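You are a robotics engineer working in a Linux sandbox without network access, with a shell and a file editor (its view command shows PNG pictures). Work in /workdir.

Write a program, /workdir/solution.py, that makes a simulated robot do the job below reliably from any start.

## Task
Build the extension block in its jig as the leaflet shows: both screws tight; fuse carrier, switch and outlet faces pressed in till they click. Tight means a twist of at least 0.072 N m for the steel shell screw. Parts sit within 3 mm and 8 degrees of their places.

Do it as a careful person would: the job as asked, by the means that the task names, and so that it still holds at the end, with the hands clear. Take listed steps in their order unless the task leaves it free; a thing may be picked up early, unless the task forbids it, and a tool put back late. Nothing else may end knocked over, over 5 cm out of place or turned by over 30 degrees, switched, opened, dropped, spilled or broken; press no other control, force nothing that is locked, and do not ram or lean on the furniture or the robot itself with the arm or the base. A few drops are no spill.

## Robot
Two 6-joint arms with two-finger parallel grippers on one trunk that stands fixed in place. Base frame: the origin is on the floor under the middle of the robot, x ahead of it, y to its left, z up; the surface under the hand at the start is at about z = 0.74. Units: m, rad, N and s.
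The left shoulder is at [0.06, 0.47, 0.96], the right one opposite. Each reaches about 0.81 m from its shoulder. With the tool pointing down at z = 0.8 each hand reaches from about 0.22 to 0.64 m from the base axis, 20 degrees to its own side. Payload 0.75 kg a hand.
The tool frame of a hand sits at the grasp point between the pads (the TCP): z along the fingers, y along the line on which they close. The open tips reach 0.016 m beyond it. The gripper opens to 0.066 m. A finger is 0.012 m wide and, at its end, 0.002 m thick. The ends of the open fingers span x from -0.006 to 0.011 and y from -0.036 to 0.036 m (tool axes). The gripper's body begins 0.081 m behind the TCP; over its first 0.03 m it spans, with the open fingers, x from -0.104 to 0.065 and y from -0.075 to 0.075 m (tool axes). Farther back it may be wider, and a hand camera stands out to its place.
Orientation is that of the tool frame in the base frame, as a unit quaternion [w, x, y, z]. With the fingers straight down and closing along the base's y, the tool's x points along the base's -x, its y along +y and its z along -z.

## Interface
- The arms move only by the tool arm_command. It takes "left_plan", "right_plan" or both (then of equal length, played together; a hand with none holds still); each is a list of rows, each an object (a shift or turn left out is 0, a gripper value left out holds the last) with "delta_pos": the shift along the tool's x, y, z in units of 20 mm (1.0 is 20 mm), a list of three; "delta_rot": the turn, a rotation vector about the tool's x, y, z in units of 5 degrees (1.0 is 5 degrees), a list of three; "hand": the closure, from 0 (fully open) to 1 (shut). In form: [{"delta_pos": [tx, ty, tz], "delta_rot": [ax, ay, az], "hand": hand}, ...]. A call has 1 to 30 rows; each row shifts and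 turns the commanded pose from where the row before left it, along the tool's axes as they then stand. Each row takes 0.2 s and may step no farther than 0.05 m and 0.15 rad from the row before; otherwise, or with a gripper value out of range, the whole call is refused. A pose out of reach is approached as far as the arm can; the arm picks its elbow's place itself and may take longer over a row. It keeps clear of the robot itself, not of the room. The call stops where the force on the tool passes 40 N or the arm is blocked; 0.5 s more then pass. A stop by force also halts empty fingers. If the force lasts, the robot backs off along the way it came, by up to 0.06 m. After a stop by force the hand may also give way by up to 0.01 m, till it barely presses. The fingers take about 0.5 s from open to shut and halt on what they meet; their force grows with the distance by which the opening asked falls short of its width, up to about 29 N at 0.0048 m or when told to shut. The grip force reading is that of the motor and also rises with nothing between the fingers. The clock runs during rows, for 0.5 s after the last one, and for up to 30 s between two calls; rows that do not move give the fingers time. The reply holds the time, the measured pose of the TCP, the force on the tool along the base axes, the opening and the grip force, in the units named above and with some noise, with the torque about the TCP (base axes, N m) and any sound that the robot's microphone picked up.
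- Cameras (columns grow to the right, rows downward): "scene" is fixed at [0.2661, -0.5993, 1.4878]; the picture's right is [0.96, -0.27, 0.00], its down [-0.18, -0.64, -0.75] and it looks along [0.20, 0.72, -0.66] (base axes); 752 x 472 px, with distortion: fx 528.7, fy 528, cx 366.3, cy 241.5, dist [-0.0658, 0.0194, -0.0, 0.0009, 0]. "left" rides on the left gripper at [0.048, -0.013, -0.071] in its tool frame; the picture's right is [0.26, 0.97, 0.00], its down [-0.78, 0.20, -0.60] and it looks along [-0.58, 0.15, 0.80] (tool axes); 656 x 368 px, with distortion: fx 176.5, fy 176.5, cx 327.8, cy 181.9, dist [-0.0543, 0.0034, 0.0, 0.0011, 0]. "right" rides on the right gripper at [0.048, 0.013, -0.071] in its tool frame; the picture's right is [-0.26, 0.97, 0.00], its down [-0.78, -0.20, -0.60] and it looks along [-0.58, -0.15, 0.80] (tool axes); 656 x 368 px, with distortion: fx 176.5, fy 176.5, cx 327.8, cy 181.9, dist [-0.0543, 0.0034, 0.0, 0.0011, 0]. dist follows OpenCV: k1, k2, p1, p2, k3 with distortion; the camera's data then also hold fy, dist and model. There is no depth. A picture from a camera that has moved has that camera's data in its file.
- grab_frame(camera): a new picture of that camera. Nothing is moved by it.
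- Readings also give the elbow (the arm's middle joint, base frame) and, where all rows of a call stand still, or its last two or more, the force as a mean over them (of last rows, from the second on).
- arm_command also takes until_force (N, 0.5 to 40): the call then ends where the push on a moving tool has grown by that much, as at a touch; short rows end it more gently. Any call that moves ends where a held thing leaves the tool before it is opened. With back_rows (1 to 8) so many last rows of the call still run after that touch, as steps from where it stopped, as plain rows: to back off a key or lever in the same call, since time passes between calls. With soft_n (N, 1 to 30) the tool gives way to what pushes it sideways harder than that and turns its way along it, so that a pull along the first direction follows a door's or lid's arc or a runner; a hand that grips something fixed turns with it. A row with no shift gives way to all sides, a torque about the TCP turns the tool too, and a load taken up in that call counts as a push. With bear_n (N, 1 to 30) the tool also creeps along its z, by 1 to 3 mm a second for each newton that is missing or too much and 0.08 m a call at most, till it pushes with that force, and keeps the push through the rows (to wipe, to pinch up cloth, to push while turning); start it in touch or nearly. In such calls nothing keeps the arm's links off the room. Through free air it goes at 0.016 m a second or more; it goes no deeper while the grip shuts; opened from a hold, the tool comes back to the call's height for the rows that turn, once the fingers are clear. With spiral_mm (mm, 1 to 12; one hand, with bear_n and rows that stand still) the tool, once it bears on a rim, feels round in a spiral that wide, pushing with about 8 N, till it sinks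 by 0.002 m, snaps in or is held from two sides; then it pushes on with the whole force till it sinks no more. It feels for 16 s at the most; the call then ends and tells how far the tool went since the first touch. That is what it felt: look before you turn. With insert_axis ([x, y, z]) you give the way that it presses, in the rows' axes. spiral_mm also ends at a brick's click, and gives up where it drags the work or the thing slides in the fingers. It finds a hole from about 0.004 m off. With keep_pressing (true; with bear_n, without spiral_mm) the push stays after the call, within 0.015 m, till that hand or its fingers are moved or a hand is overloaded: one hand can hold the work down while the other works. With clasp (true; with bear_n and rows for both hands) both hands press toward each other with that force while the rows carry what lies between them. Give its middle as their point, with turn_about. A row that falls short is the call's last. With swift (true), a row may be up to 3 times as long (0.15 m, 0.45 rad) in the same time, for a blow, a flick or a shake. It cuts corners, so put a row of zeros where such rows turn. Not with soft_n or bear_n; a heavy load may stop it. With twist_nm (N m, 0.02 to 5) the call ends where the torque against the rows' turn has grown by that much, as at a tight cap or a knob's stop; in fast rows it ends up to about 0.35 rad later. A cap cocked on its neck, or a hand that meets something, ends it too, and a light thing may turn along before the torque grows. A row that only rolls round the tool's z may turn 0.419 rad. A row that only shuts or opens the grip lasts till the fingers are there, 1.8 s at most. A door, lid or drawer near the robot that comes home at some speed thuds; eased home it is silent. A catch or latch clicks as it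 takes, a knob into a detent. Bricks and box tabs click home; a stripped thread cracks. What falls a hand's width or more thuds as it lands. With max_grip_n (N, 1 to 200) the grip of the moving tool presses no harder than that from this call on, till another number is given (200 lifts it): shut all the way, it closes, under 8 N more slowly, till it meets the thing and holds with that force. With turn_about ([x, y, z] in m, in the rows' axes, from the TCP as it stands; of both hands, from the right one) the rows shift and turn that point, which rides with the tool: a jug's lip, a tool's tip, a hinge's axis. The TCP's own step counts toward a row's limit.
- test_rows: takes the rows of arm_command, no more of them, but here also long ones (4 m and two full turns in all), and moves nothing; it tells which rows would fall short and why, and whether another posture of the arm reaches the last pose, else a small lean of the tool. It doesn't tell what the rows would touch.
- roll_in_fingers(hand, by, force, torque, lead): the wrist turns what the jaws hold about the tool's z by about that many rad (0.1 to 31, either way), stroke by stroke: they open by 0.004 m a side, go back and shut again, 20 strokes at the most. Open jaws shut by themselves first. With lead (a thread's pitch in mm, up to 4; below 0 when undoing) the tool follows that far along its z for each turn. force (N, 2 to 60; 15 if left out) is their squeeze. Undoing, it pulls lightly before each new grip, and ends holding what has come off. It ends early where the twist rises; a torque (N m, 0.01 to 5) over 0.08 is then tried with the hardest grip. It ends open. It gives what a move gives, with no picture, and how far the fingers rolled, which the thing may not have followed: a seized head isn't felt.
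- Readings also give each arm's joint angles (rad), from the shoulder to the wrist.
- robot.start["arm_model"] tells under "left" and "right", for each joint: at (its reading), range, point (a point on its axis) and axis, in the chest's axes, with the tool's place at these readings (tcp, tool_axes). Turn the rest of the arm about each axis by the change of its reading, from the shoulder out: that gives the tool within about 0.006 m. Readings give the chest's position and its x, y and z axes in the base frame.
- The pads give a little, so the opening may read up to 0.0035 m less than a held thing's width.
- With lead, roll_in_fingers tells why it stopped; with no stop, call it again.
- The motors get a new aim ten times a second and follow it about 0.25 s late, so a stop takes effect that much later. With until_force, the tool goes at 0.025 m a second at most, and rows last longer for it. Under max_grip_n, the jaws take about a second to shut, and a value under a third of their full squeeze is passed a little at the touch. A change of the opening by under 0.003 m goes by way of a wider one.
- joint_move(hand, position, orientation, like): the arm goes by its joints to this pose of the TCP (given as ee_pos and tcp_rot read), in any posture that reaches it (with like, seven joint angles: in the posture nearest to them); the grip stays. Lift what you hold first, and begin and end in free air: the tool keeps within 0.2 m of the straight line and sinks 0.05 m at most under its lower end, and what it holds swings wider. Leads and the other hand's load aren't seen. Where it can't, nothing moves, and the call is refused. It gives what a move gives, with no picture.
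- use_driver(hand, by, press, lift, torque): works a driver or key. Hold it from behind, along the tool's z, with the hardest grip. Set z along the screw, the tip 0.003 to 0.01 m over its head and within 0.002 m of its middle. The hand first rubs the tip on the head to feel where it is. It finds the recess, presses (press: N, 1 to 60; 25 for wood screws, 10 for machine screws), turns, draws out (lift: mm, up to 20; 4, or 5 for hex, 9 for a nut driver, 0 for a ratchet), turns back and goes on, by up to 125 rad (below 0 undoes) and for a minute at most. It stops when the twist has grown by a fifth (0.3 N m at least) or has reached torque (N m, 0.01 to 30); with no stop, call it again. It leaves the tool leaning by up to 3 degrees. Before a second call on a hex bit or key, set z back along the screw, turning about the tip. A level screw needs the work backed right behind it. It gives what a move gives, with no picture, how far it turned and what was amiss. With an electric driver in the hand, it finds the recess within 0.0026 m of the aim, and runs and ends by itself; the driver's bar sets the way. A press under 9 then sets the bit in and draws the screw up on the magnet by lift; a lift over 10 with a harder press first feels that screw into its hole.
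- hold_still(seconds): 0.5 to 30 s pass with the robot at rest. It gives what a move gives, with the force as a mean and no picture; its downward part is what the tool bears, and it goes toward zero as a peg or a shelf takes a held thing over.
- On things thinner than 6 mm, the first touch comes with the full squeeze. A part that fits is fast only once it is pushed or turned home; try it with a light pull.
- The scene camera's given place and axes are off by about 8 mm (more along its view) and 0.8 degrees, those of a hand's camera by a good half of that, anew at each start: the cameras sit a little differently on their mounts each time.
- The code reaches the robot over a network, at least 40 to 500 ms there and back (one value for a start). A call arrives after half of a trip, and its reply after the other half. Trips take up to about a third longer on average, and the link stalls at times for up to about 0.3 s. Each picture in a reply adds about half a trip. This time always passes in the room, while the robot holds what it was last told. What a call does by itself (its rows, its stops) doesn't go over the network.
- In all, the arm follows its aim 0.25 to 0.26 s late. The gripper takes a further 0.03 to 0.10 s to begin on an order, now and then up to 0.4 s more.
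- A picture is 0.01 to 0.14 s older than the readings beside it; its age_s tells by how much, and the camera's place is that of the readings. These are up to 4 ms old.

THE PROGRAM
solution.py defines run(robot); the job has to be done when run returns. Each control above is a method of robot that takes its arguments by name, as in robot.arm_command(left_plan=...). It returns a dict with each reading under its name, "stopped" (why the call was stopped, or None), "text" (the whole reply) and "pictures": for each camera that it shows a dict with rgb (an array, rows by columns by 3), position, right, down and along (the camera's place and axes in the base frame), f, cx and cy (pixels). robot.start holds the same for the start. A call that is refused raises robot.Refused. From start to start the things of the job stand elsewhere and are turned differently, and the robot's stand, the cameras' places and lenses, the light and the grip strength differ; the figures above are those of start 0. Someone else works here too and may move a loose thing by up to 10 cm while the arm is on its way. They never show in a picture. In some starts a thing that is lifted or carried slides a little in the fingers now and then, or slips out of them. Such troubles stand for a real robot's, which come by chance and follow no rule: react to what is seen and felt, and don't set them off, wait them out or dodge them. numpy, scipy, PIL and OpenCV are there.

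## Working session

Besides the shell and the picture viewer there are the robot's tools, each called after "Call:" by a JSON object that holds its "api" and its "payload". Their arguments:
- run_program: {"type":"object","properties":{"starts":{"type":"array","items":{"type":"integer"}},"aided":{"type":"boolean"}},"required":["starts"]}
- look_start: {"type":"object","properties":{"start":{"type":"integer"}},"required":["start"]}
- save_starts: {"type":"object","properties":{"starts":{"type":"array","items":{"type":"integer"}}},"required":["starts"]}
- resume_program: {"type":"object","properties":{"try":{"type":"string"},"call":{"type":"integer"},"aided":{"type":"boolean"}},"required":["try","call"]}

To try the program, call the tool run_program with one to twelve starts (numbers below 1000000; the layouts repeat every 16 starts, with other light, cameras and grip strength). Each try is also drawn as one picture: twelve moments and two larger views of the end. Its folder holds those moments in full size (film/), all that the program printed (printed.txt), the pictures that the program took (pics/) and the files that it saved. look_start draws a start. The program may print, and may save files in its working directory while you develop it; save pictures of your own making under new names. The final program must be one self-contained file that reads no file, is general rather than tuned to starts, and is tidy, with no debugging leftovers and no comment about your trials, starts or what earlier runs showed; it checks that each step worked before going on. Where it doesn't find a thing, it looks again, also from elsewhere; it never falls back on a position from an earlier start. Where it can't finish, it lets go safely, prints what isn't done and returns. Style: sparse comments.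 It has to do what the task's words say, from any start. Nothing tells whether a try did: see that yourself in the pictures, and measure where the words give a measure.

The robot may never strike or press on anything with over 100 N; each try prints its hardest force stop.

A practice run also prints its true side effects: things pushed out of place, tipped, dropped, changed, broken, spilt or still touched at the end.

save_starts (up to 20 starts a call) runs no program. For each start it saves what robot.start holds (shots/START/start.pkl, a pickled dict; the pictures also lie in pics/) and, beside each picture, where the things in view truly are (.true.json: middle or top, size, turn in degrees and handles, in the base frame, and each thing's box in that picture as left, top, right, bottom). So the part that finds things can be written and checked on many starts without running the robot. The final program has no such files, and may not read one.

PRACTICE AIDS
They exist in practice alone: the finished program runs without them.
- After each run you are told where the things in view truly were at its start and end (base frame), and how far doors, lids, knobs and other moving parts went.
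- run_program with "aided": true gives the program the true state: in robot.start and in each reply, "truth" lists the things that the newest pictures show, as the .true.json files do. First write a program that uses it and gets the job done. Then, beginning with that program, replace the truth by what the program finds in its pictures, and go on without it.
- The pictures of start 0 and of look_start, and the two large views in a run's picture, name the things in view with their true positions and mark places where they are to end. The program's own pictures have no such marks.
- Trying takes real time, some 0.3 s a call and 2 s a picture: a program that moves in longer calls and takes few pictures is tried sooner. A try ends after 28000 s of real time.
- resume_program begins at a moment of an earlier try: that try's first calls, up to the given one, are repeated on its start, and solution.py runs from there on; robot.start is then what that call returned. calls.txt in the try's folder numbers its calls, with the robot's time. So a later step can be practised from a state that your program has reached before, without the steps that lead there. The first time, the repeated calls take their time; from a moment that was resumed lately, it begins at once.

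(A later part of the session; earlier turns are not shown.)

```bash
cd /workdir; cat src/00_geometry.py src/10_shapes.py src/15_parts.py
```

```text
"""Builds the extension block: finds the parts, pulls the jig within reach, assembles, pushes the jig back."""
import copy
import functools
import itertools
import re
from types import SimpleNamespace as Record

import cv2
import numpy as np
from scipy.spatial import ConvexHull
from scipy.spatial.transform import Rotation

MM = 1e-3
DEG = np.pi / 180
X, Y, Z = np.eye(3)
RANDOM = np.random.default_rng(0)


# ---------------------------------------------------------------- geometry

def rot(vector):
    return cv2.Rodrigues(np.array(vector, float))[0]


def rotvec(R):
    return cv2.Rodrigues(np.ascontiguousarray(R[:3, :3]))[0].ravel()


def pose(R=None, p=(0, 0, 0)):
    T = np.eye(4)
    T[:3, 3] = p
    if R is not None:
        T[:3, :3] = R
    return T


def at(x=0, y=0, z=0, yaw=0):
    return pose(rot(Z * yaw), np.array([x, y, z]) * MM)


def inv(T):
    return pose(T[:3, :3].T, -T[:3, :3].T @ T[:3, 3])


def apply(T, points):
    return np.asarray(points) @ T[:3, :3].T + T[:3, 3]


def shifted(T, shift):
    return pose(T[:3, :3], T[:3, 3] + shift)


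def nudged(T, step, pivot=None):
    """T shifted by step[:3] and turned by step[3:] about the pivot, all in the outer frame's axes."""
    R = rot(step[3:])
    pivot = T[:3, 3] if pivot is None else pivot
    return pose(R @ T[:3, :3], pivot + R @ (T[:3, 3] - pivot) + step[:3])


def gap(A, B):
    """The step that takes A to B."""
    return np.r_[B[:3, 3] - A[:3, 3], rotvec(B[:3, :3] @ A[:3, :3].T)]


def norm(v):
    return np.sqrt(np.einsum('...k,...k', v, v))


def unit(v):
    return v / (norm(v)[..., None] + 1e-12)


def wrap(angle):
    return (angle + np.pi) % (2 * np.pi) - np.pi


def yaw_of(T):
    return np.arctan2(T[1, 0], T[0, 0])


def level(angle):
    return np.array([np.cos(angle), np.sin(angle), 0])


def downward(yaw, pitch=0, lean=0):
    """Tool axes with the camera's side toward yaw; a positive pitch lowers the camera's side."""
    return rot(Z * yaw) @ np.diag([1., -1, -1]) @ rot(X * lean) @ rot(-Y * pitch)


# ---------------------------------------------------------------- arm kinematics

SHOULDER = {'left': np.array([.06, .47, .96]), 'right': np.array([.06, -.47, .96])}
UPPER_ARM, FOREARM, HAND = np.array([.06, 0, .3]), .3, .19975
LOWEST = np.array([-2.9, -1.7, .5, -2.9, .3, -2.95])
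HIGHEST = np.array([2.9, 1.18, 2.9, 2.9, 2.12, 2.95])


def chain(side, q):
    """Tool pose, elbow, wrist and joint axes."""
    waist = rot(Z * q[0])
    elbow = SHOULDER[side] + waist @ rot(Y * q[1]) @ UPPER_ARM
    forearm = waist @ rot(Y * (q[1] + q[2])) @ rot(Z * q[3])
    wrist = elbow + FOREARM * forearm[:, 2]
    R = forearm @ rot(Y * q[4]) @ rot(Z * q[5])
    axes = np.array([Z, waist[:, 1], waist[:, 1], forearm[:, 2], forearm[:, 1], R[:, 2]])
    return pose(R, wrist + HAND * R[:, 2]), elbow, wrist, axes


def forward(side, q):
    return chain(side, q)[0]


def jacobian(side, q, point):
    _, elbow, wrist, axes = chain(side, q)
    origins = np.array([SHOULDER[side], SHOULDER[side], elbow, wrist, wrist, wrist])
    return np.c_[np.cross(axes, point - origins), axes].T


def inverse(side, T):
    """Joint angles for a tool pose or an array of them; beyond reach the elbow comes out straight."""
    w = T[..., :3, 3] - HAND * T[..., :3, 2] - SHOULDER[side]
    length, crank = norm(UPPER_ARM), np.arctan2(UPPER_ARM[0], UPPER_ARM[2])
    bend = np.arccos(np.clip((norm(w) ** 2 - length ** 2 - FOREARM ** 2) / (2 * length * FOREARM), -1, 1))
    waist = np.arctan2(w[..., 1], w[..., 0])
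    lift = (np.arctan2(norm(w[..., :2]), w[..., 2]) - crank
            - np.arctan2(FOREARM * np.sin(bend), length + FOREARM * np.cos(bend)))
    c, s, C, S = np.cos(waist), np.sin(waist), np.cos(lift + bend + crank), np.sin(lift + bend + crank)
    M = np.stack([c * C, s * C, -S, -s, c, 0 * c, c * S, s * S, C], -1).reshape(*w.shape, 3) @ T[..., :3, :3]
    return np.stack([waist, lift, bend + crank, np.arctan2(M[..., 1, 2], M[..., 0, 2]),
                     np.arccos(np.clip(M[..., 2, 2], -1, 1)), np.arctan2(M[..., 2, 1], -M[..., 2, 0])], -1)


def allowed(q):
    return ((q > LOWEST) & (q < HIGHEST)).all(-1)


def awkwardness(side, T):
    """The cost of working at each tool pose: near the ends of the joints' ranges or with the hand aslant."""
    q = inverse(side, T)
    bend, wrist, roll, slant = q[..., 2], q[..., 4], np.abs(q[..., 5]), 1 + T[..., 2, 2]
    excess = [3 * (.85 - bend), 4 * (bend - 2.1), 4 * (.65 - wrist), 2 * (roll - 2.5)]
    possible = allowed(q) & (bend > .62) & (wrist > .4) & (roll < 2.8) & (slant < .5)
    return np.where(possible, np.maximum(excess, 0).sum(0) + 4 * slant, np.inf)


# ---------------------------------------------------------------- shapes (mm)

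def box(x, y, width, depth, bottom, top):
    return np.array(list(itertools.product((x - width / 2, x + width / 2), (y - depth / 2, y + depth / 2),
                                           (bottom, top))), float)


def slab(width, depth, radius, bottom, top):
    arc = np.linspace(0, np.pi / 2, 4)
    return np.array([[i * (width / 2 - radius + radius * np.cos(a)), j * (depth / 2 - radius + radius * np.sin(a)), z]
                     for i in (-1, 1) for j in (-1, 1) for a in arc for z in (bottom, top)])


def lathe(*profile, x=0, sides=12):
    angles = np.arange(sides) * 2 * np.pi / sides
    return np.array([[x + r * np.cos(a), r * np.sin(a), z] for a in angles for r, z in profile])


def walls(x, width, depth, thick, bottom, top):
    return ([box(x + s * (width + thick) / 2, 0, thick, depth + 2 * thick, bottom, top) for s in (-1, 1)]
            + [box(x, s * (depth + thick) / 2, width, thick, bottom, top) for s in (-1, 1)])


def outline(x, y, width, depth, z):
    corners = box(x, y, width, depth, z, z)[[0, 2, 6, 4]]
    return [(corners[k - 1], corners[k]) for k in range(4)]


def fill(x, y, z, step):
    """Points over the surface of a box given by its three ranges."""
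    axes = [np.linspace(a, b, 1 + int(np.ceil((b - a) / step))) for a, b in (x, y, z)]
    points = np.array(list(itertools.product(*axes)))
    return points[((points == points.min(0)) | (points == points.max(0))).any(1)]


class Shape:
    """The first convex solid less the cuts, plus the other solids; marks are lines drawn on it."""

    def __init__(self, solids, cuts=(), marks=(), step=1.5, channel='colour', polar=False):
        self.solids, self.cuts, self.channel, self.polar = solids, len(cuts), channel, polar
        self.corners = np.vstack(solids) * MM
        planes, self.first, lines = [], [], []
        for k, points in enumerate([solids[0], *cuts, *solids[1:]]):
            hull = ConvexHull(points * MM)
            eq = hull.equations
            self.first.append(len(planes))
            planes += list(eq[np.unique(np.round(eq, 6) + 0., axis=0, return_index=True)[1]])
            for i, neighbours in enumerate(hull.neighbors):
                for corner, j in enumerate(neighbours):
                    if j > i and eq[i, :3] @ eq[j, :3] < .9999:
                        lines.append((*hull.points[np.delete(hull.simplices[i], corner)], k))
        lines += [(a * MM, b * MM, -1) for a, b in marks]
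        self.planes = np.array(planes)
        self.owner = np.repeat(np.arange(len(self.first)), np.diff(self.first + [len(planes)]))
        samples = []
        for a, b, k in lines:
            n = int(np.clip(norm(b - a) / (step * MM), 1, 100))
            samples += [np.r_[a + (b - a) * (i + .5) / n, (b - a) / n, k] for i in range(n)]
        samples = np.array(samples)
        self.points, self.spans, self.is_mark = samples[:, :3], samples[:, 3:6], samples[:, 6] < 0

    def holds(self, points):
        within = np.maximum.reduceat(points @ self.planes[:, :3].T + self.planes[:, 3], self.first, axis=1) < 0
        return within[:, 0] & ~within[:, 1:self.cuts + 1].any(1) | within[:, self.cuts + 1:].any(1)

    def cast(self, origin, rays):
        """Distance (9 where nothing is hit), surface normal and solid along each ray."""
        slope = (rays @ self.planes[:, :3].T).astype(np.float32)
        slope[slope == 0] = 1e-12
        t = -(self.planes[:, :3] @ origin + self.planes[:, 3]).astype(np.float32) / slope
        enter = np.maximum.reduceat(np.where(slope < 0, t, -9), self.first, axis=1)
        leave = np.minimum.reduceat(np.where(slope > 0, t, 9), self.first, axis=1)
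        n, row = self.cuts + 1, np.arange(len(rays))
        through = np.zeros(len(rays), int)
        for _ in range(min(self.cuts, 3)):
            exits = np.where((enter[:, 1:n] < enter[:, :1] + 2e-6) & (leave[:, 1:n] > enter[:, :1]), leave[:, 1:n], -9)
            cut = exits.argmax(1)
            inside = exits[row, cut] > 0
            enter[inside, 0], through[inside] = exits[row, cut][inside], cut[inside] + 1
        enter[(enter > leave - 2e-6) | (enter < 0)] = 9
        enter[:, 1:n] = 9
        solid = enter.argmin(1)
        depth = enter[row, solid]
        solid = np.where(solid == 0, through, solid)
        face = np.where(self.owner == solid[:, None], np.abs(t - depth[:, None]), 99).argmin(1)
        normal = self.planes[face, :3] * np.where((solid > 0) & (solid < n), -1, 1)[:, None]
        return depth, normal, np.where(depth < 9, solid, -1)

    def edges(self, T, view):
        """The edge samples that the view shows; each one's side vector points to the farther surface."""
        i = np.flatnonzero(view.sees(apply(T, self.points)))
        origin = apply(inv(T), view.T[:3, 3])
        distance = norm(self.points[i] - origin)
        ray = unit(self.points[i] - origin)
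        side = np.cross(ray, unit(self.spans[i]))
        across, side = norm(side), unit(side)
        a, b = (self.cast(origin, ray + s * side * 4e-5 / distance[:, None]) for s in (1, -1))
        swap = a[0] < b[0]
        jump = np.abs(a[0] - b[0]) > 8e-4
        keep = ((np.abs(np.minimum(a[0], b[0]) - distance) < 6e-4) & (across > .15)
                & (jump | ((a[1] * b[1]).sum(1) < .8) | self.is_mark[i]))
        outer = np.maximum(a[0], b[0]) > 8
        far_up = (np.where(swap, b[1][:, 2], a[1][:, 2]) > .9) & ~outer
        near_up = np.where(swap, a[1][:, 2], b[1][:, 2]) > .9
        shade = np.where(near_up & (~far_up | jump), -1, np.where(far_up & ~near_up & ~jump, 1, 0))
        return Record(points=self.points[i][keep], spans=self.spans[i][keep], outer=outer[keep], shade=shade[keep],
                      side=(side * np.where(swap, -1, 1)[:, None])[keep], mark=self.is_mark[i][keep])


# The jig's frame: origin under the middle of the lower shell, x toward the cord, y away from the robot.
FLOOR, RIM, LID = 2.6, 16, 30
SCREW_X, FACE_X, FUSE_X, SWITCH_X, SLEEVE_X, STRIP_X, STRIP_Y = (-100, 79), (-71, -37, -3), 28, 56, 97, -37, 9.5
MAT, BOARD = (0, -45, 526, 240), (0, -45, 536, 250)
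BOARD_THICKNESS = 12
BENCH_FRONT = -.28
STOPS = [box(s * 115.5, 0, 10, 28, 0, 6) for s in (-1, 1)] + [box(0, s * 33.5, 100, 10, 0, 6) for s in (-1, 1)]
FIXTURES = ([box(187, -33, 30, 26, 0, 6), box(172, -100, 56, 22, 0, 12), box(237, -107, 30, 30, 0, 58)]
            + [box(-205 + x, y, 10, 16, 0, 6) for x in (-40, 40) for y in (0, 40)])
LOWER_SOLIDS = ([slab(220, 56, 6, 0, RIM)]
                + [wall for x in SCREW_X for wall in walls(x, 4.8, 4.8, 2.6, FLOOR, 26.6)]
                + walls(FUSE_X, 12.5, 28.5, 2.7, FLOOR, 9.7) + walls(SWITCH_X, 20.5, 26.5, 2.7, FLOOR, 9.7)
                + walls(SLEEVE_X, 14.5, 18.6, 2.6, FLOOR, 7.1)
                + [box(STRIP_X + x, a * STRIP_Y + b * 2.5, 4.7, 2.4, FLOOR, 9.2) for x in (-44, -16, 16, 44)
                   for a in (-1, 1) for b in (-1, 1)]
                + [box(STRIP_X + b * 49.7, a * STRIP_Y, 2.4, 6, FLOOR, 9.2) for a in (-1, 1) for b in (-1, 1)]
                + [box(a * 94, b * 23.3, 8, 2.4, FLOOR, 20) for a in (-1, 1) for b in (-1, 1)])
LOWER_CUTS = [slab(214, 50, 3, FLOOR, RIM), box(108.5, 0, 3, 13, 12, RIM)]
UPPER_CUTS = ([slab(214, 50, 3, 0, 11.4), box(FUSE_X, 0, 13.4, 29.4, 11, 14), box(SWITCH_X, 0, 21.4, 27.6, 11, 14)]
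              + [box(x, 0, 26, 34, 11, 14) for x in FACE_X] + [lathe((2.5, 11), (2.5, 14), x=x) for x in SCREW_X])
LOWER = Shape(LOWER_SOLIDS, LOWER_CUTS, step=2.5, polar=True)
CLOSED = Shape([slab(220, 56, 6, 0, RIM + 13.8)], [cut + RIM * Z for cut in UPPER_CUTS], step=2)
MAT_SHAPE = Shape([box(*MAT, -.01, 0)], step=5, channel='green', polar=True)

# A finger in the tool's axes, from its pad's plane outward; the lines are its outline as the hand's camera sees it.
FINGER = [np.array([[-1.3, 0, 16], [8, 0, 16], [8.3, 2.4, 16], [-1.3, 2.4, 16], [-29, 7.7, -60], [24, 7.7, -60],
                    [19, 25, -35], [-19, 25, -35], [24, 26, -60], [-29, 26, -60]]),
          np.array([[x, y, z] for y in (7, 26) for x, z in ((18, -38), (27, -46), (28, -56), (22, -85),
                                                            (-24, -85), (-24, -45))])]
PAD_X = 3.4
FINGER_LINES = [((-3.7, .7, 9.4), (-24, 6.4, -46.7), 14, 1), ((1.5, 0, 16), (5.2, 0, 16), 3, -1),
                ((9.4, 4.9, 10.5), (17, 21.7, -27.7), 12, -1)]


def on_finger(points, sign, width):
    return np.asarray(points, float) * [1, sign, 1] + [0, sign * width / MM / 2, 0]


def along_x(points, z):
    return points[:, [2, 1, 0]] + [0, 0, z]


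def ring(y, radius, z):
    points = lathe((radius, z), sides=10) + [0, y, 0]
    return list(zip(points, np.roll(points, 1, 0)))


class Kind:
    """A sort of part. Its frame has the origin under its middle and the jig's axes when it is in place.

    holds: (point, closing axis, width); the first is the one to assemble with.
    bites: how far the fingertips may reach past that point.
    depth: how far the part sinks into its seat; catch: how much of that is left when it meets its snap or thread.
    foot: half the length and width of its underside; lean: its tilt about x and y while it seeks its seat.
    patch: a box on the part and its colours, which tell its top from its bottom.
    """

    def __init__(self, name, colours, shape, seats, holds, bites, depth, foot, lean, catch=0, twins=2, patch=None,
                 holes=()):
        self.name, self.colours, self.shape, self.seats, self.patch = name, colours, shape, seats, patch
        self.depth, self.catch = depth * MM, catch * MM
        self.foot, self.lean = np.r_[foot, 0] * MM, np.r_[lean, 0] * DEG
        self.low, self.high = shape.corners.min(0), shape.corners.max(0)
        self.middle, self.size = (self.low + self.high) / 2, norm(self.high - self.low)
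        self.skin = fill(*zip(self.low, self.high), .012)
        inner = RANDOM.uniform(self.low, self.high, (600, 3))
        self.inner = inner[shape.holds(inner)][:70] - self.middle
        margin = .003 + .02 * self.size
        self.outer = fill(*zip(self.low - margin, self.high + margin), margin + .1 * self.size) - self.middle
        self.outer = np.vstack([self.outer] + [np.array(hole) * MM - self.middle for hole in holes])
        self.twins = [at(yaw=2 * np.pi * k / twins) for k in range(twins)]
        self.grips = []
        for (point, axis, width), angle, flip, bite, twin in itertools.product(
                holds, np.arange(-180, 180, 7.5) * DEG, (0, np.pi), bites, self.twins[:max(1, twins // 2)]):
            R = rot(axis * angle) @ downward(flip + np.pi / 2 * axis[0])
            self.grips.append(Record(T=twin @ pose(R, (point + R @ [-PAD_X, 0, bite - 16]) * MM), width=width * MM,
                                     cost=.12 * (bites[0] - bite), seating=axis is holds[0][1] and R[2, 2] < -.6))


STRIP = Kind('contact strip', ['brass'],
             Shape([box(0, 0, 96, 2.1, 0, 12.6)] + [box(x, 0, 8, 4, 11.6, 18.6) for x in (-34, 0, 34)]),
             [at(STRIP_X, y, FLOOR) for y in (STRIP_Y, -STRIP_Y)], [((0, 0, 14), Y, 4)], (6, 3, 0),
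             depth=6.6, foot=(46, 0), lean=(0, 1.5))
SWITCH = Kind('switch', ['black', 'red'], Shape([box(0, 0, 19.6, 25.6, .2, 27.6), box(0, 0, 14.8, 20.3, 27.6, 31.5)]),
              [at(SWITCH_X, 0, FLOOR)], [((0, 0, 19), Y, 26), ((0, 0, 19), X, 20)], (8, 5, 2, -1),
              depth=7, foot=(10, 13), lean=(3, 3), catch=4.4, patch=(box(0, 0, 16, 22, 28, 33), ['red']))
FUSE = Kind('fuse carrier', ['blue'], Shape([box(0, 0, 11.7, 27.6, .2, 29.8)], marks=outline(0, 0, 2.4, 16.5, 29.8)),
            [at(FUSE_X, 0, FLOOR)], [((0, 0, 20), Y, 28), ((0, 0, 20), X, 12)], (9, 5, 2, -1),
            depth=7, foot=(6, 14), lean=(2.5, 4), catch=4.4,
            patch=(box(0, 0, 14, 19, 11, 13), ['brass', 'wood', 'bench', 'grey', 'white', 'black']))
SLEEVE = Kind('cord sleeve', ['grey'],
              Shape([box(0, 0, 13.8, 17.5, .2, 19.6), along_x(lathe((6.7, 7), (4.1, 24.1)), 11.7)]),
              [at(SLEEVE_X, 0, FLOOR)], [((0, 0, 13), Y, 18), ((8.5, 0, 11.7), X, 31)], (6, 3, 0, -2),
              depth=4.4, foot=(7, 9), lean=(3, 3), twins=1)
UPPER = Kind('upper shell', ['white'], Shape([slab(220, 56, 6, 0, 13.8)], UPPER_CUTS, step=2),
             [at(0, 0, RIM)], [((x, 0, 8), Y, 56) for x in (3, -22, 28)], (5, 2),
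             depth=4.5, foot=(0, 25), lean=(1.5, 0), twins=1,
             holes=[(x + a, b, 12) for x in FACE_X + (SWITCH_X,) for a in (-5, 0, 5) for b in (-8, -3, 3, 8)])
SCREW = Kind('screw', ['steel'], Shape([lathe((4.5, 16.2), (4.5, 19.4)), lathe((2.1, 0), (2.1, 16.2))], step=1),
             [at(x, 0, LID - 16) for x in SCREW_X], [((0, 0, 18), Y, 9)], (4, 2),
             depth=16, foot=(0, 2), lean=(4, 0), catch=8, twins=12)
FACE = Kind('outlet face', ['pink'], Shape([slab(31, 38.8, 3, 6.8, 11.8), box(0, 0, 25, 33, 0, 6.8)],
                                           marks=ring(9.5, 2.4, 11.8) + ring(-9.5, 2.4, 11.8)),
            [at(x, 0, LID - 7) for x in FACE_X], [((0, 0, 9.5), Y, 39), ((0, 0, 9.5), X, 31)], (4, 1.5),
            depth=7, foot=(12.5, 16.5), lean=(2.5, 2.5), catch=4)
KINDS = STRIP, SWITCH, FUSE, SLEEVE, UPPER, SCREW, FACE


class Part:
    """T is its pose; grip is the pose of the tool that holds it, in the part's frame."""

    def __init__(self, kind, T):
        self.kind, self.seat, self.grip = kind, None, None
        self.place(T)

    def place(self, T):
        self.T = T
        if self.kind is SCREW and abs(T[2, 2]) < .9:
            self.T = T @ at(yaw=np.arctan2(T[2, 1], T[2, 0]))

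    @property
    def centre(self):
        return apply(self.T, self.kind.middle)

    def block(self):
        return around(self.T, self.kind.shape.corners / MM, 'part')

    def solids(self):
        return [apply(self.T, solid * MM) for solid in self.kind.shape.solids]
```

```bash
cd /workdir; cat src/20_vision.py src/30_room.py src/40_arm.py
```

```text
# ---------------------------------------------------------------- pictures

class View:
    """One picture with the camera's pose T; range is how far (level, mm) each pixel sees, 0 on the fingers."""

    def __init__(self, picture, T):
        self.rgb, self.T = picture['rgb'], T
        self.K = np.array([[picture['f'], 0, picture['cx']], [0, picture['fy'], picture['cy']], [0, 0, 1]])
        self.dist = np.array(picture['dist'], float)
        self.range = np.full(self.rgb.shape[:2], 9999, np.int16)
        self.cache = {}

    def project(self, points):
        c = (np.asarray(points) - self.T[:3, 3]) @ self.T[:3, :3]
        depth = np.maximum(c[..., 2], .3 * norm(c))
        x, y = c[..., 0] / depth, c[..., 1] / depth
        r = x * x + y * y
        k1, k2, p1, p2, k3 = self.dist
        g = 1 + r * (k1 + r * (k2 + r * k3))
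        return np.stack([self.K[0, 0] * (x * g + 2 * p1 * x * y + p2 * (r + 2 * x * x)) + self.K[0, 2],
                         self.K[1, 1] * (y * g + p1 * (r + 2 * y * y) + 2 * p2 * x * y) + self.K[1, 2]], -1)

    def rays(self, pixels):
        flat = cv2.undistortPointsIter(np.array(pixels, float).reshape(-1, 1, 2), self.K, self.dist, None, None,
                                       (3, 20, 1e-7)).reshape(-1, 2)
        return unit(np.c_[flat, np.ones(len(flat))] @ self.T[:3, :3].T)

    def sees(self, points, uv=None):
        offset = np.asarray(points) - self.T[:3, 3]
        uv = self.project(points) if uv is None else uv
        (u, v), (rows, columns) = np.moveaxis(uv, -1, 0), self.range.shape
        inside = (u > 3) & (u < columns - 4) & (v > 3) & (v < rows - 4) & (offset @ self.T[:3, 2] > .33 * norm(offset))
        reach = self.range[((v + .5) * inside).astype(int), ((u + .5) * inside).astype(int)]
        return inside & (np.hypot(offset[..., 0], offset[..., 1]) < reach * MM)

    def channel(self, name):
        if name not in self.cache:
            self.cache[name] = CHANNELS[name](self).astype(np.float32)
        return self.cache[name]

    def gradient(self, name, blur):
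        if (name, blur) not in self.cache:
            image = cv2.GaussianBlur(self.channel(name), (0, 0), blur)
            self.cache[name, blur] = [np.atleast_3d(g) * blur for g in np.gradient(image, axis=(1, 0))]
        return self.cache[name, blur]


def greenness(view):
    rgb = cv2.GaussianBlur(view.rgb.astype(np.float32), (0, 0), .8)
    return np.clip((rgb[..., 1] - rgb[..., 0]) / (rgb[..., 1] + rgb[..., 0] + 20), -.1, .12) * 2


CHANNELS = {
    'colour': lambda view: np.sqrt(view.rgb / np.float32(255) + .02),
    'log': lambda view: np.log(view.rgb.mean(2) + 60),
    'green': greenness,
}


def sample(image, uv, how=cv2.INTER_CUBIC):
    uv = uv.astype(np.float32)
    return cv2.remap(image, uv[..., 0], uv[..., 1], how, borderMode=cv2.BORDER_REPLICATE)


def edge_peaks(image, uv, normal, span, polarity):
    """Offsets and strengths of the edges met along each normal; a known polarity damps the others."""
    steps = np.arange(-span - 1, span + 1.01, .5)
    line = uv[:, None] + steps[None, :, None] * normal[:, None]
    along = normal[:, None, ::-1] * [1, -1]
    profile = np.atleast_3d(sum(sample(image, line + k * along) for k in (-1, 0, 1)) / 3)
    change = profile[:, 2:] - profile[:, :-2]
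    g = np.sqrt((change ** 2).mean(2)) * np.where(change.mean(2) * polarity[:, None] < 0, .15, 1)
    before, middle, after = g[:, :-2], g[:, 1:-1], g[:, 2:]
    peak = (middle >= before) & (middle > after)
    return steps[2:-2] + peak * .25 * (after - before) / np.maximum(2 * middle - after - before, 1e-6), middle * peak


def edge_terms(view, shape, T, edges, span, pivot):
    """For each edge sample: how the pose moves it in the picture, the peaks near it, and its weight."""
    points = apply(T, edges.points)
    uv = view.project(points)
    slope = np.stack([view.project(points + 1e-5 * axis) - uv for axis in (X, Y, Z)], 1) * 1e5
    along = np.einsum('nk,nkj->nj', edges.spans @ T[:3, :3].T, slope)
    normal = unit(along[:, ::-1] * [1, -1])
    push = np.einsum('nkj,nj->nk', slope, normal)
    sign = np.where((push * (edges.side @ T[:3, :3].T)).sum(1) < 0, -1, 1)[:, None]
    offsets, strengths = edge_peaks(view.channel(shape.channel), uv, normal * sign, span, edges.shade * shape.polar)
    return np.c_[push, np.cross(points - pivot, push)] * sign, offsets, strengths, np.minimum(norm(along) / 3, 1)


def pull_to_edges(terms, span, prior, moved):
    """The step that best takes the samples to their peaks, its certainty, and each sample's support."""
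    J, offsets, strengths, length = (np.concatenate(part) for part in zip(*terms))
    appeal = strengths ** 2.5 / (strengths ** 2 + .03 ** 2)
    step = np.zeros(len(prior))
    for scale in np.geomspace(span * .7, max(.4, span * .25), 6):
        pull = appeal * np.exp(-.5 * ((offsets - (J @ step)[:, None]) / scale) ** 2)
        total = pull.sum(1)
        support = length * total / (total + .08)
        weighted = J * (support / (3 * scale ** 2))[:, None]
        info = weighted.T @ J
        step = np.linalg.solve(info + prior, weighted.T @ ((pull * offsets).sum(1) / (total + 1e-9)) - prior @ moved)
    return step, Record(info=info, score=support.sum() / length.sum(), count=length.sum())


def certainty(spread, axes=np.eye(3)):
    """spread: a pose's doubt in mm and degrees along the axes."""
    frame = np.kron(np.eye(2), axes)
    return frame @ np.diag(1 / (np.array(spread) * np.repeat([MM, DEG], 3)) ** 2) @ frame.T


def fit(shapes, T, views, spread, spans=(5, 3, 2, 1.5), axes=np.eye(3), pivot=(0, 0, 0)):
    """Moves shapes that share a pose onto the pictures' edges; they turn about the pivot, a point of theirs."""
    start, result = T @ pose(p=pivot), Record(T=T, score=0, info=np.zeros((6, 6)), count=0)
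    for k, span in enumerate(spans):
        if k % 3 == 0:
            seen = [(view, shape, edges) for view in views for shape in shapes for edges in [shape.edges(T, view)]
                    if len(edges.points) > 5]
        if seen:
            centre = T @ pose(p=pivot)
            terms = [edge_terms(view, shape, T, edges, span, centre[:3, 3]) for view, shape, edges in seen]
            step, result = pull_to_edges(terms, span, certainty(spread, axes), gap(start, centre))
            result.T = T = nudged(T, step, centre[:3, 3])
    return result


def lattice(reach, step):
    return np.array(list(itertools.product(*[np.arange(-(r // step), r // step + 1) * step for r in reach]))) * MM


def edge_match(shape, T, views, shifts, blur=1., most=120):
    """How well the shape's edges lie on the pictures' edges, for each of the shifts."""
    total, weight = np.zeros(len(shifts)), 1e-9
    for view in views:
        edges = shape.edges(T, view)
        if len(edges.points) < 6:
            continue
        few = slice(None, None, 1 + len(edges.points) // most)
        points = apply(T, edges.points[few])
        uv = view.project(points)
        along = view.project(points + edges.spans[few] @ T[:3, :3].T) - uv
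        length = norm(along) * few.step
        normal = unit(along[:, ::-1] * [1, -1])
        aside = view.project(points + .1 * MM * unit(edges.side[few]) @ T[:3, :3].T) - uv
        nx, ny = (normal * np.sign((aside * normal).sum(1))[:, None]).T[..., None].astype(np.float32)
        moved = view.project((points + shifts[:, None]).astype(np.float32))
        gx, gy = (np.atleast_3d(sample(g, moved, cv2.INTER_LINEAR)) for g in view.gradient(shape.channel, blur))
        across, aslant = gx * nx + gy * ny, gx * ny - gy * nx
        strength = np.maximum(np.sqrt((across ** 2).mean(2)) - np.sqrt((aslant ** 2).mean(2)), 0)
        if shape.polar:
            strength *= across.mean(2) * edges.shade[few] >= 0
        total += strength / (strength + .015) @ length
        weight += length.sum()
    return total / weight


class FingerOutline:
    channel, polar = 'log', True

    def __init__(self, width):
        rows = [np.c_[np.linspace(a, b, n), np.tile(np.r_[unit(b - a) * 4, np.cross(Y, unit(b - a)) * turn], (n, 1))]
                for sign in (-1, 1) for *ends, n, turn in FINGER_LINES for a, b in [on_finger(ends, sign, width)]]
        self.rows = np.vstack(rows) * MM

    def edges(self, T, view):
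        rows = self.rows[view.sees(apply(T, self.rows[:, :3]))]
        return Record(points=rows[:, :3], spans=rows[:, 3:6], side=rows[:, 6:], shade=np.ones(len(rows)))


def find_mount(views, width):
    """Where the camera truly sits on the hand, from the fingers' outline; the views hold its given place."""
    fingers, shifts = FingerOutline(width), lattice((13, 13, 13), 1.5)
    match = edge_match(fingers, np.eye(4), views, shifts, 2.) - (norm(shifts) / .08) ** 2
    found = fit([fingers], pose(p=shifts[match.argmax()]), views, (3, 3, 3, .3, .3, .3), (6, 4, 3, 2, 2))
    return inv(found.T) @ views[0].T, found.score


def hand_mask(view, mount, width):
    fingers = Shape([on_finger(solid, sign, width) for sign in (-1, 1) for solid in FINGER], step=100)
    rows, columns = view.range.shape
    pixels = np.mgrid[1.5:rows:4, 1.5:columns:4][::-1].reshape(2, -1).T
    hit = fingers.cast(mount[:3, 3], view.rays(pixels) @ view.T[:3, :3] @ mount[:3, :3].T)[0] < 9
    soft = cv2.resize(hit.reshape(rows // 4, columns // 4).astype(np.float32), (columns, rows))
    return (cv2.GaussianBlur(soft, (0, 0), 2.5) < .1) * np.int16(9999)


# ---------------------------------------------------------------- what the arms must keep clear of

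def finger_points():
    points = []
    for back in (0, 3, 7, 12, 18, 26, 36, 48, 62, 78):
        slope = min(back, 72)
        points += list(fill((-1.3 - .36 * slope, 8.3 + .26 * slope), (.1 * slope, min(2.4 + .44 * slope, 26)),
                            (16 - back, 16 - back), 5 + back / 4))
    return np.array(points)


FINGER_POINTS = finger_points()
HAND_POINTS = np.vstack([fill((-26, 26), (-62, 62), (-100, -84), 18), fill((30, 60), (-22, 22), (-100, -76), 16),
                         fill((-104, -62), (-19, 19), (-125, -96), 14), fill((-60, 28), (-26, 26), (-150, -105), 24)])


@functools.lru_cache(200)
def hand_points(width):
    return np.vstack([on_finger(FINGER_POINTS, sign, width) for sign in (-1, 1)] + [HAND_POINTS]) * MM


def block(frame, x, y, z, radius=0, name=''):
    """A box given by its ranges in the frame (mm), grown by the radius."""
    low, high = np.array([x, y, z], float).T
    return Record(T=frame @ pose(p=(low + high) / 2 * MM), half=(high - low) / 2 * MM, radius=radius * MM, name=name)


def around(frame, points, name=''):
    return block(frame, *zip(points.min(0), points.max(0)), name=name)


def driver(frame, x, y):
    return [block(frame, (x, x), (y, y), (122, 196), 17, 'driver'), block(frame, (x, x), (y, y), (58, 120), 4, 'driver'),
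            around(frame, box(x, y, 30, 30, 0, 58), 'driver')]


TALL = ('bench', 'leaflet', 'driver')


class Obstacles:
    def __init__(self, blocks):
        self.blocks, self.nearby = blocks, {}
        self.R = np.hstack([b.T[:3, :3] for b in blocks]).astype(np.float32)
        self.origin = np.hstack([b.T[:3, 3] @ b.T[:3, :3] for b in blocks]).astype(np.float32)
        self.half = np.hstack([b.half for b in blocks]).astype(np.float32)
        self.radius = np.array([b.radius for b in blocks], np.float32)

    def near(self, point, reach):
        key = tuple((point / .04).round())
        if key not in self.nearby:
            close = self.distances(np.array([key]) * .04)[0] < reach
            self.nearby[key] = Obstacles([b for b, keep in zip(self.blocks, close) if keep or b.name in TALL])
        return self.nearby[key]

    def distances(self, points):
        """From each point to each block; below zero inside."""
        d = (np.abs(points.astype(np.float32) @ self.R - self.origin) - self.half).reshape(len(points), -1, 3)
        outside = np.maximum(d, 0)
        inside = np.minimum(np.maximum(np.maximum(d[..., 0], d[..., 1]), d[..., 2]), 0)
        return np.sqrt(np.einsum('nbk,nbk->nb', outside, outside)) + inside - self.radius

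    def arm_clearance(self, side, q, points):
        T, elbow, wrist, _ = chain(side, q)
        links = np.vstack([np.linspace(elbow, wrist, 13), np.linspace(wrist, wrist + .06 * T[:3, 2], 4)])
        return min(self.distances(apply(T, points)).min(), self.distances(links).min() - .033)

    def hide(self, eye, points):
        """Whether a block stands between the eye and each point."""
        steps = np.linspace(.12, .9, 14)[:, None, None]
        between = (points + (eye - points) * steps).reshape(-1, 3)
        return (self.distances(between).min(1) < 0).reshape(len(steps), -1).any(0)


# ---------------------------------------------------------------- one arm

class Trouble(Exception):
    """A step did not work out; the caller retries."""


class Lost(Trouble):
    """The part is not where it was thought to be."""


OPEN = .066
STIFFNESS = np.array([65, 200, 200, 40, 200, 13])
PARKED = {side: pose(downward(np.pi), [.27, sign * .47, 1.09]) for side, sign in (('left', 1), ('right', -1))}


def quaternion_pose(position, q):
    w, v = q[0], np.array(q[1:], float)
    return pose(rot(unit(v) * 2 * np.arctan2(norm(v), w)), position)


def camera_pose(picture):
    u, _, vt = np.linalg.svd(np.array([picture['right'], picture['down'], picture['along']]).T)
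    return pose(u @ vt, picture['position'])


def between(A, B, step, turn=.08):
    """Poses on the straight way from A to B, without A."""
    way = gap(A, B)
    n = int(max(1, np.ceil(norm(way[:3]) / step), np.ceil(norm(way[3:]) / turn)))
    return [nudged(A, way * k / n) for k in range(1, n + 1)]


class Arm:
    """Poses are true ones: the readings plus the joint offsets that the calibration finds."""

    def __init__(self, robot, side):
        self.robot, self.side, self.sounds = robot, side, []
        self.offset = self.usual_offset = np.zeros(6)
        self.read(robot.start)
        self.aim, self.goal = self.read_pose, self.q
        self.heading = self.slack = self.lag = np.zeros(6)
        self.opening, self.part = OPEN, None
        self.picture = robot.start['pictures'][side]
        self.given_mount = inv(self.read_pose) @ camera_pose(self.picture)
        self.mount = self.seen_mount = self.given_mount
        self.masks, self.mat_colour = {}, None

    def read(self, reply):
        self.reply = reply
        self.read_pose = quaternion_pose(reply[self.side + '_ee_pos'], reply[self.side + '_tcp_rot'])
        self.width = reply[self.side + '_gripper_width']
        self.sounds += re.findall(r'snap|pop|crack', ' '.join(re.findall(r'heard: .*', reply['text'])))

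    @property
    def q(self):
        return inverse(self.side, self.read_pose) + self.offset

    @property
    def T(self):
        return forward(self.side, self.q)

    def correct(self, offset):
        self.goal, self.offset = self.goal - self.offset + offset, offset

    def points(self):
        load = [apply(inv(self.part.grip), self.part.kind.skin)] if self.part else []
        return np.vstack([hand_points(self.opening), *load])

    def friction(self, q):
        """How far each joint's command has to lead it."""
        reach = np.hypot(*(chain(self.side, q)[2] - SHOULDER[self.side])[:2])
        band = .003 + .02 * reach
        return np.array([0, -band, .006, 0, -.006, 0]) + self.heading * [.0046, band, .007, .0035, .003, .005]

    def send(self, aims, hand=None, **options):
        """Plays commanded poses; returns why the arm stopped early, if it did."""
        steps = []
        for T in aims:
            steps += between(steps[-1] if steps else self.aim, T, .047, .145)
        for first in range(0, len(steps), 30):
            rows = []
            for T in steps[first:first + 30]:
                move, self.aim = inv(self.aim) @ T, T
                rows.append({'delta_pos': (move[:3, 3] / .02).tolist(), 'delta_rot': (rotvec(move) / (5 * DEG)).tolist()})
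                if hand is not None:
                    rows[-1]['hand'] = float(hand)
            self.read(self.robot.arm_command(**{self.side + '_plan': rows}, **options))
            if self.reply['stopped']:
                self.aim, self.goal = self.read_pose, self.q
                return self.reply['stopped']

    def play(self, path, opening=None, force=(0, 0, 0), **options):
        """Follows joint positions, leading each joint by its friction and by the force to be exerted."""
        aims = []
        for q, push in zip(path, np.broadcast_to(force, (len(path), 3))):
            self.slack = np.clip(self.slack + (q - self.goal) / 5e-4, -1, 1)
            self.heading, self.goal = np.where(np.abs(self.slack) == 1, self.slack, self.heading), q
            lead = jacobian(self.side, q, forward(self.side, q)[:3, 3])[:3].T @ push / STIFFNESS
            aims.append(forward(self.side, q - self.offset + self.friction(q) + self.lag + lead))
        if opening is not None:
            self.opening = opening
        return self.send(aims, None if opening is None else 1 - opening / OPEN, **options)

    def move(self, *poses, step=.012, fine=False, **options):
        return self.play(self.line(*poses, step=step, fine=fine), **options)

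    def stay(self, rows, **options):
        return self.play([self.goal] * rows, **options)

    def settle(self):
        """Goes on from where the arm is; the waist rests in the middle of its friction."""
        self.goal = self.q
        self.heading, self.slack = self.heading * [0, 1, 1, 1, 1, 1], self.slack * [0, 1, 1, 1, 1, 1]

    def trim(self):
        """Learns from how far the free arm has missed its goal."""
        self.lag = np.clip(self.lag + (self.goal - self.q) * [0, .8, .6, .6, .6, .6], -.02, .02)
        self.settle()

    def without_waist(self, T):
        """T swung about the fingertips into the arm's present plane, since the waist only moves in jerks."""
        tips, wrist, waist = apply(T, .022 * Z), apply(T, -HAND * Z), self.goal[0]
        for _ in range(2):
            swing = level(waist + np.pi / 2) @ (wrist - SHOULDER[self.side]) / (wrist - tips)[2]
            T = nudged(T, np.r_[0, 0, 0, level(waist) * swing], tips)
            wrist = apply(T, -HAND * Z)
        return T

    def line(self, *poses, step=.012, fine=False, start=None):
        ends = [forward(self.side, self.goal) if start is None else start]
        ends += [self.without_waist(T) if fine else T for T in poses]
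        return [inverse(self.side, T) for a, b in zip(ends, ends[1:]) for T in between(a, b, step)]

    def sweep(self, q0, q1, step=.012):
        """The straight way in joint space, without its start."""
        probes = [forward(self.side, q) for q in np.linspace(q0, q1, 5)]
        steps = np.array([gap(a, b) for a, b in zip(probes, probes[1:])])
        n = int(np.ceil(4 * max(norm(steps[:, :3]).max(), norm(steps[:, 3:]).max() * .15, 1e-6) / step))
        return np.linspace(q0, q1, n + 1)[1:]

    def raised(self, q, height):
        T = forward(self.side, q)
        T[2, 3] = max(T[2, 3], height)
        inward = unit((SHOULDER[self.side] - T[:3, 3]) * [1, 1, 0])
        for pull in np.arange(0, .2, .01):
            if inverse(self.side, shifted(T, inward * pull))[2] > .6:
                break
        return np.clip(inverse(self.side, shifted(T, inward * pull)), LOWEST, HIGHEST)

    def route(self, goal, obstacles, margin):
        """Joint positions between which the straight ways to the goal are free, or None."""
        points, start = self.points(), self.goal
        ends = [(obstacles.arm_clearance(self.side, q, points), forward(self.side, q)[:3, 3]) for q in (start, goal)]

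        def free(q):
            tip = forward(self.side, q)[:3, 3]
            need = min(margin, *(clearance - .002 + .1 * norm(tip - end) for clearance, end in ends))
            return obstacles.arm_clearance(self.side, q, points) > need

        def clear(*way):
            return all(free(q) for a, b in zip(way, way[1:]) for path in [self.sweep(a, b)]
                       for k in (2, 0, 1, 3) for q in path[k::4])

        low = max(end[2] for _, end in ends)
        for via in [[]] + [[self.raised(start, z), self.raised(goal, z)] for z in (low + .025, .88, .94, 1.02) if z > low]:
            if clear(start, *via, goal):
                return [start, *via, goal]
        trees = [[start]], [[goal]]
        for k in range(500):
            own, other = trees[k % 2], trees[1 - k % 2]
            way = own[RANDOM.integers(len(own))]
            step = (RANDOM.normal(size=6) + [0, 0, 1, 0, 0, 0]) * [.04, .04, .04, .2, .2, .4] * RANDOM.uniform(.2, 1.3)
            q = inverse(self.side, nudged(forward(self.side, way[-1]), step))
            if allowed(q) and norm(q - way[-1]) < 1.5 and clear(way[-1], q):
                own.append(way + [q])
                rest = min(other, key=lambda end: norm(end[-1] - q) - 5 * forward(self.side, end[-1])[2, 3])
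                if clear(q, rest[-1]):
                    way = (own[-1] + rest[::-1])[::1 - 2 * (k % 2)]
                    for i in range(len(way) - 2, 0, -1):
                        if clear(way[i - 1], way[i + 1]):
                            del way[i]
                    return way

    def paced(self, way, obstacles):
        """One joint position for each row; slow where there is little room."""
        points, rows = self.points(), []
        for a, b in zip(way, way[1:]):
            path = np.vstack([a, self.sweep(a, b)])
            poses = [forward(self.side, q) for q in path]
            steps = np.array([gap(P, Q) for P, Q in zip(poses, poses[1:])])
            speed = np.clip([.7 * obstacles.arm_clearance(self.side, q, points) for q in path[1:]], .012, .036)
            time = np.r_[0, np.cumsum(np.maximum(norm(steps[:, :3]), norm(steps[:, 3:]) * .27) / speed + 1e-6)]
            ticks = np.linspace(0, time[-1], int(time[-1]) + 2)[1:]
            rows += [a + (b - a) * share for share in np.interp(ticks, time, np.linspace(0, 1, len(time)))] + [b]
        return rows

    def look(self):
        self.picture = self.robot.grab_frame(camera=self.side)['pictures'][self.side]
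        return self.view()

    def view(self):
        view = View(self.picture, np.eye(4))
        view.arm, view.width = self, self.width
        view.read_q = inverse(self.side, camera_pose(self.picture) @ inv(self.given_mount))
        self.locate(view)
        key = round(self.width / MM)
        if key not in self.masks:
            self.masks[key] = hand_mask(view, self.seen_mount, key * MM)
        view.range = self.masks[key]
        return view

    def locate(self, view):
        view.tool = forward(self.side, view.read_q + self.offset)
        view.T = view.tool @ self.mount

    def find_camera(self, pictures):
        self.seen_mount, score = find_mount([View(p, self.given_mount) for p in pictures], self.width)
        self.mount, self.masks = self.seen_mount, {}
        return score
```

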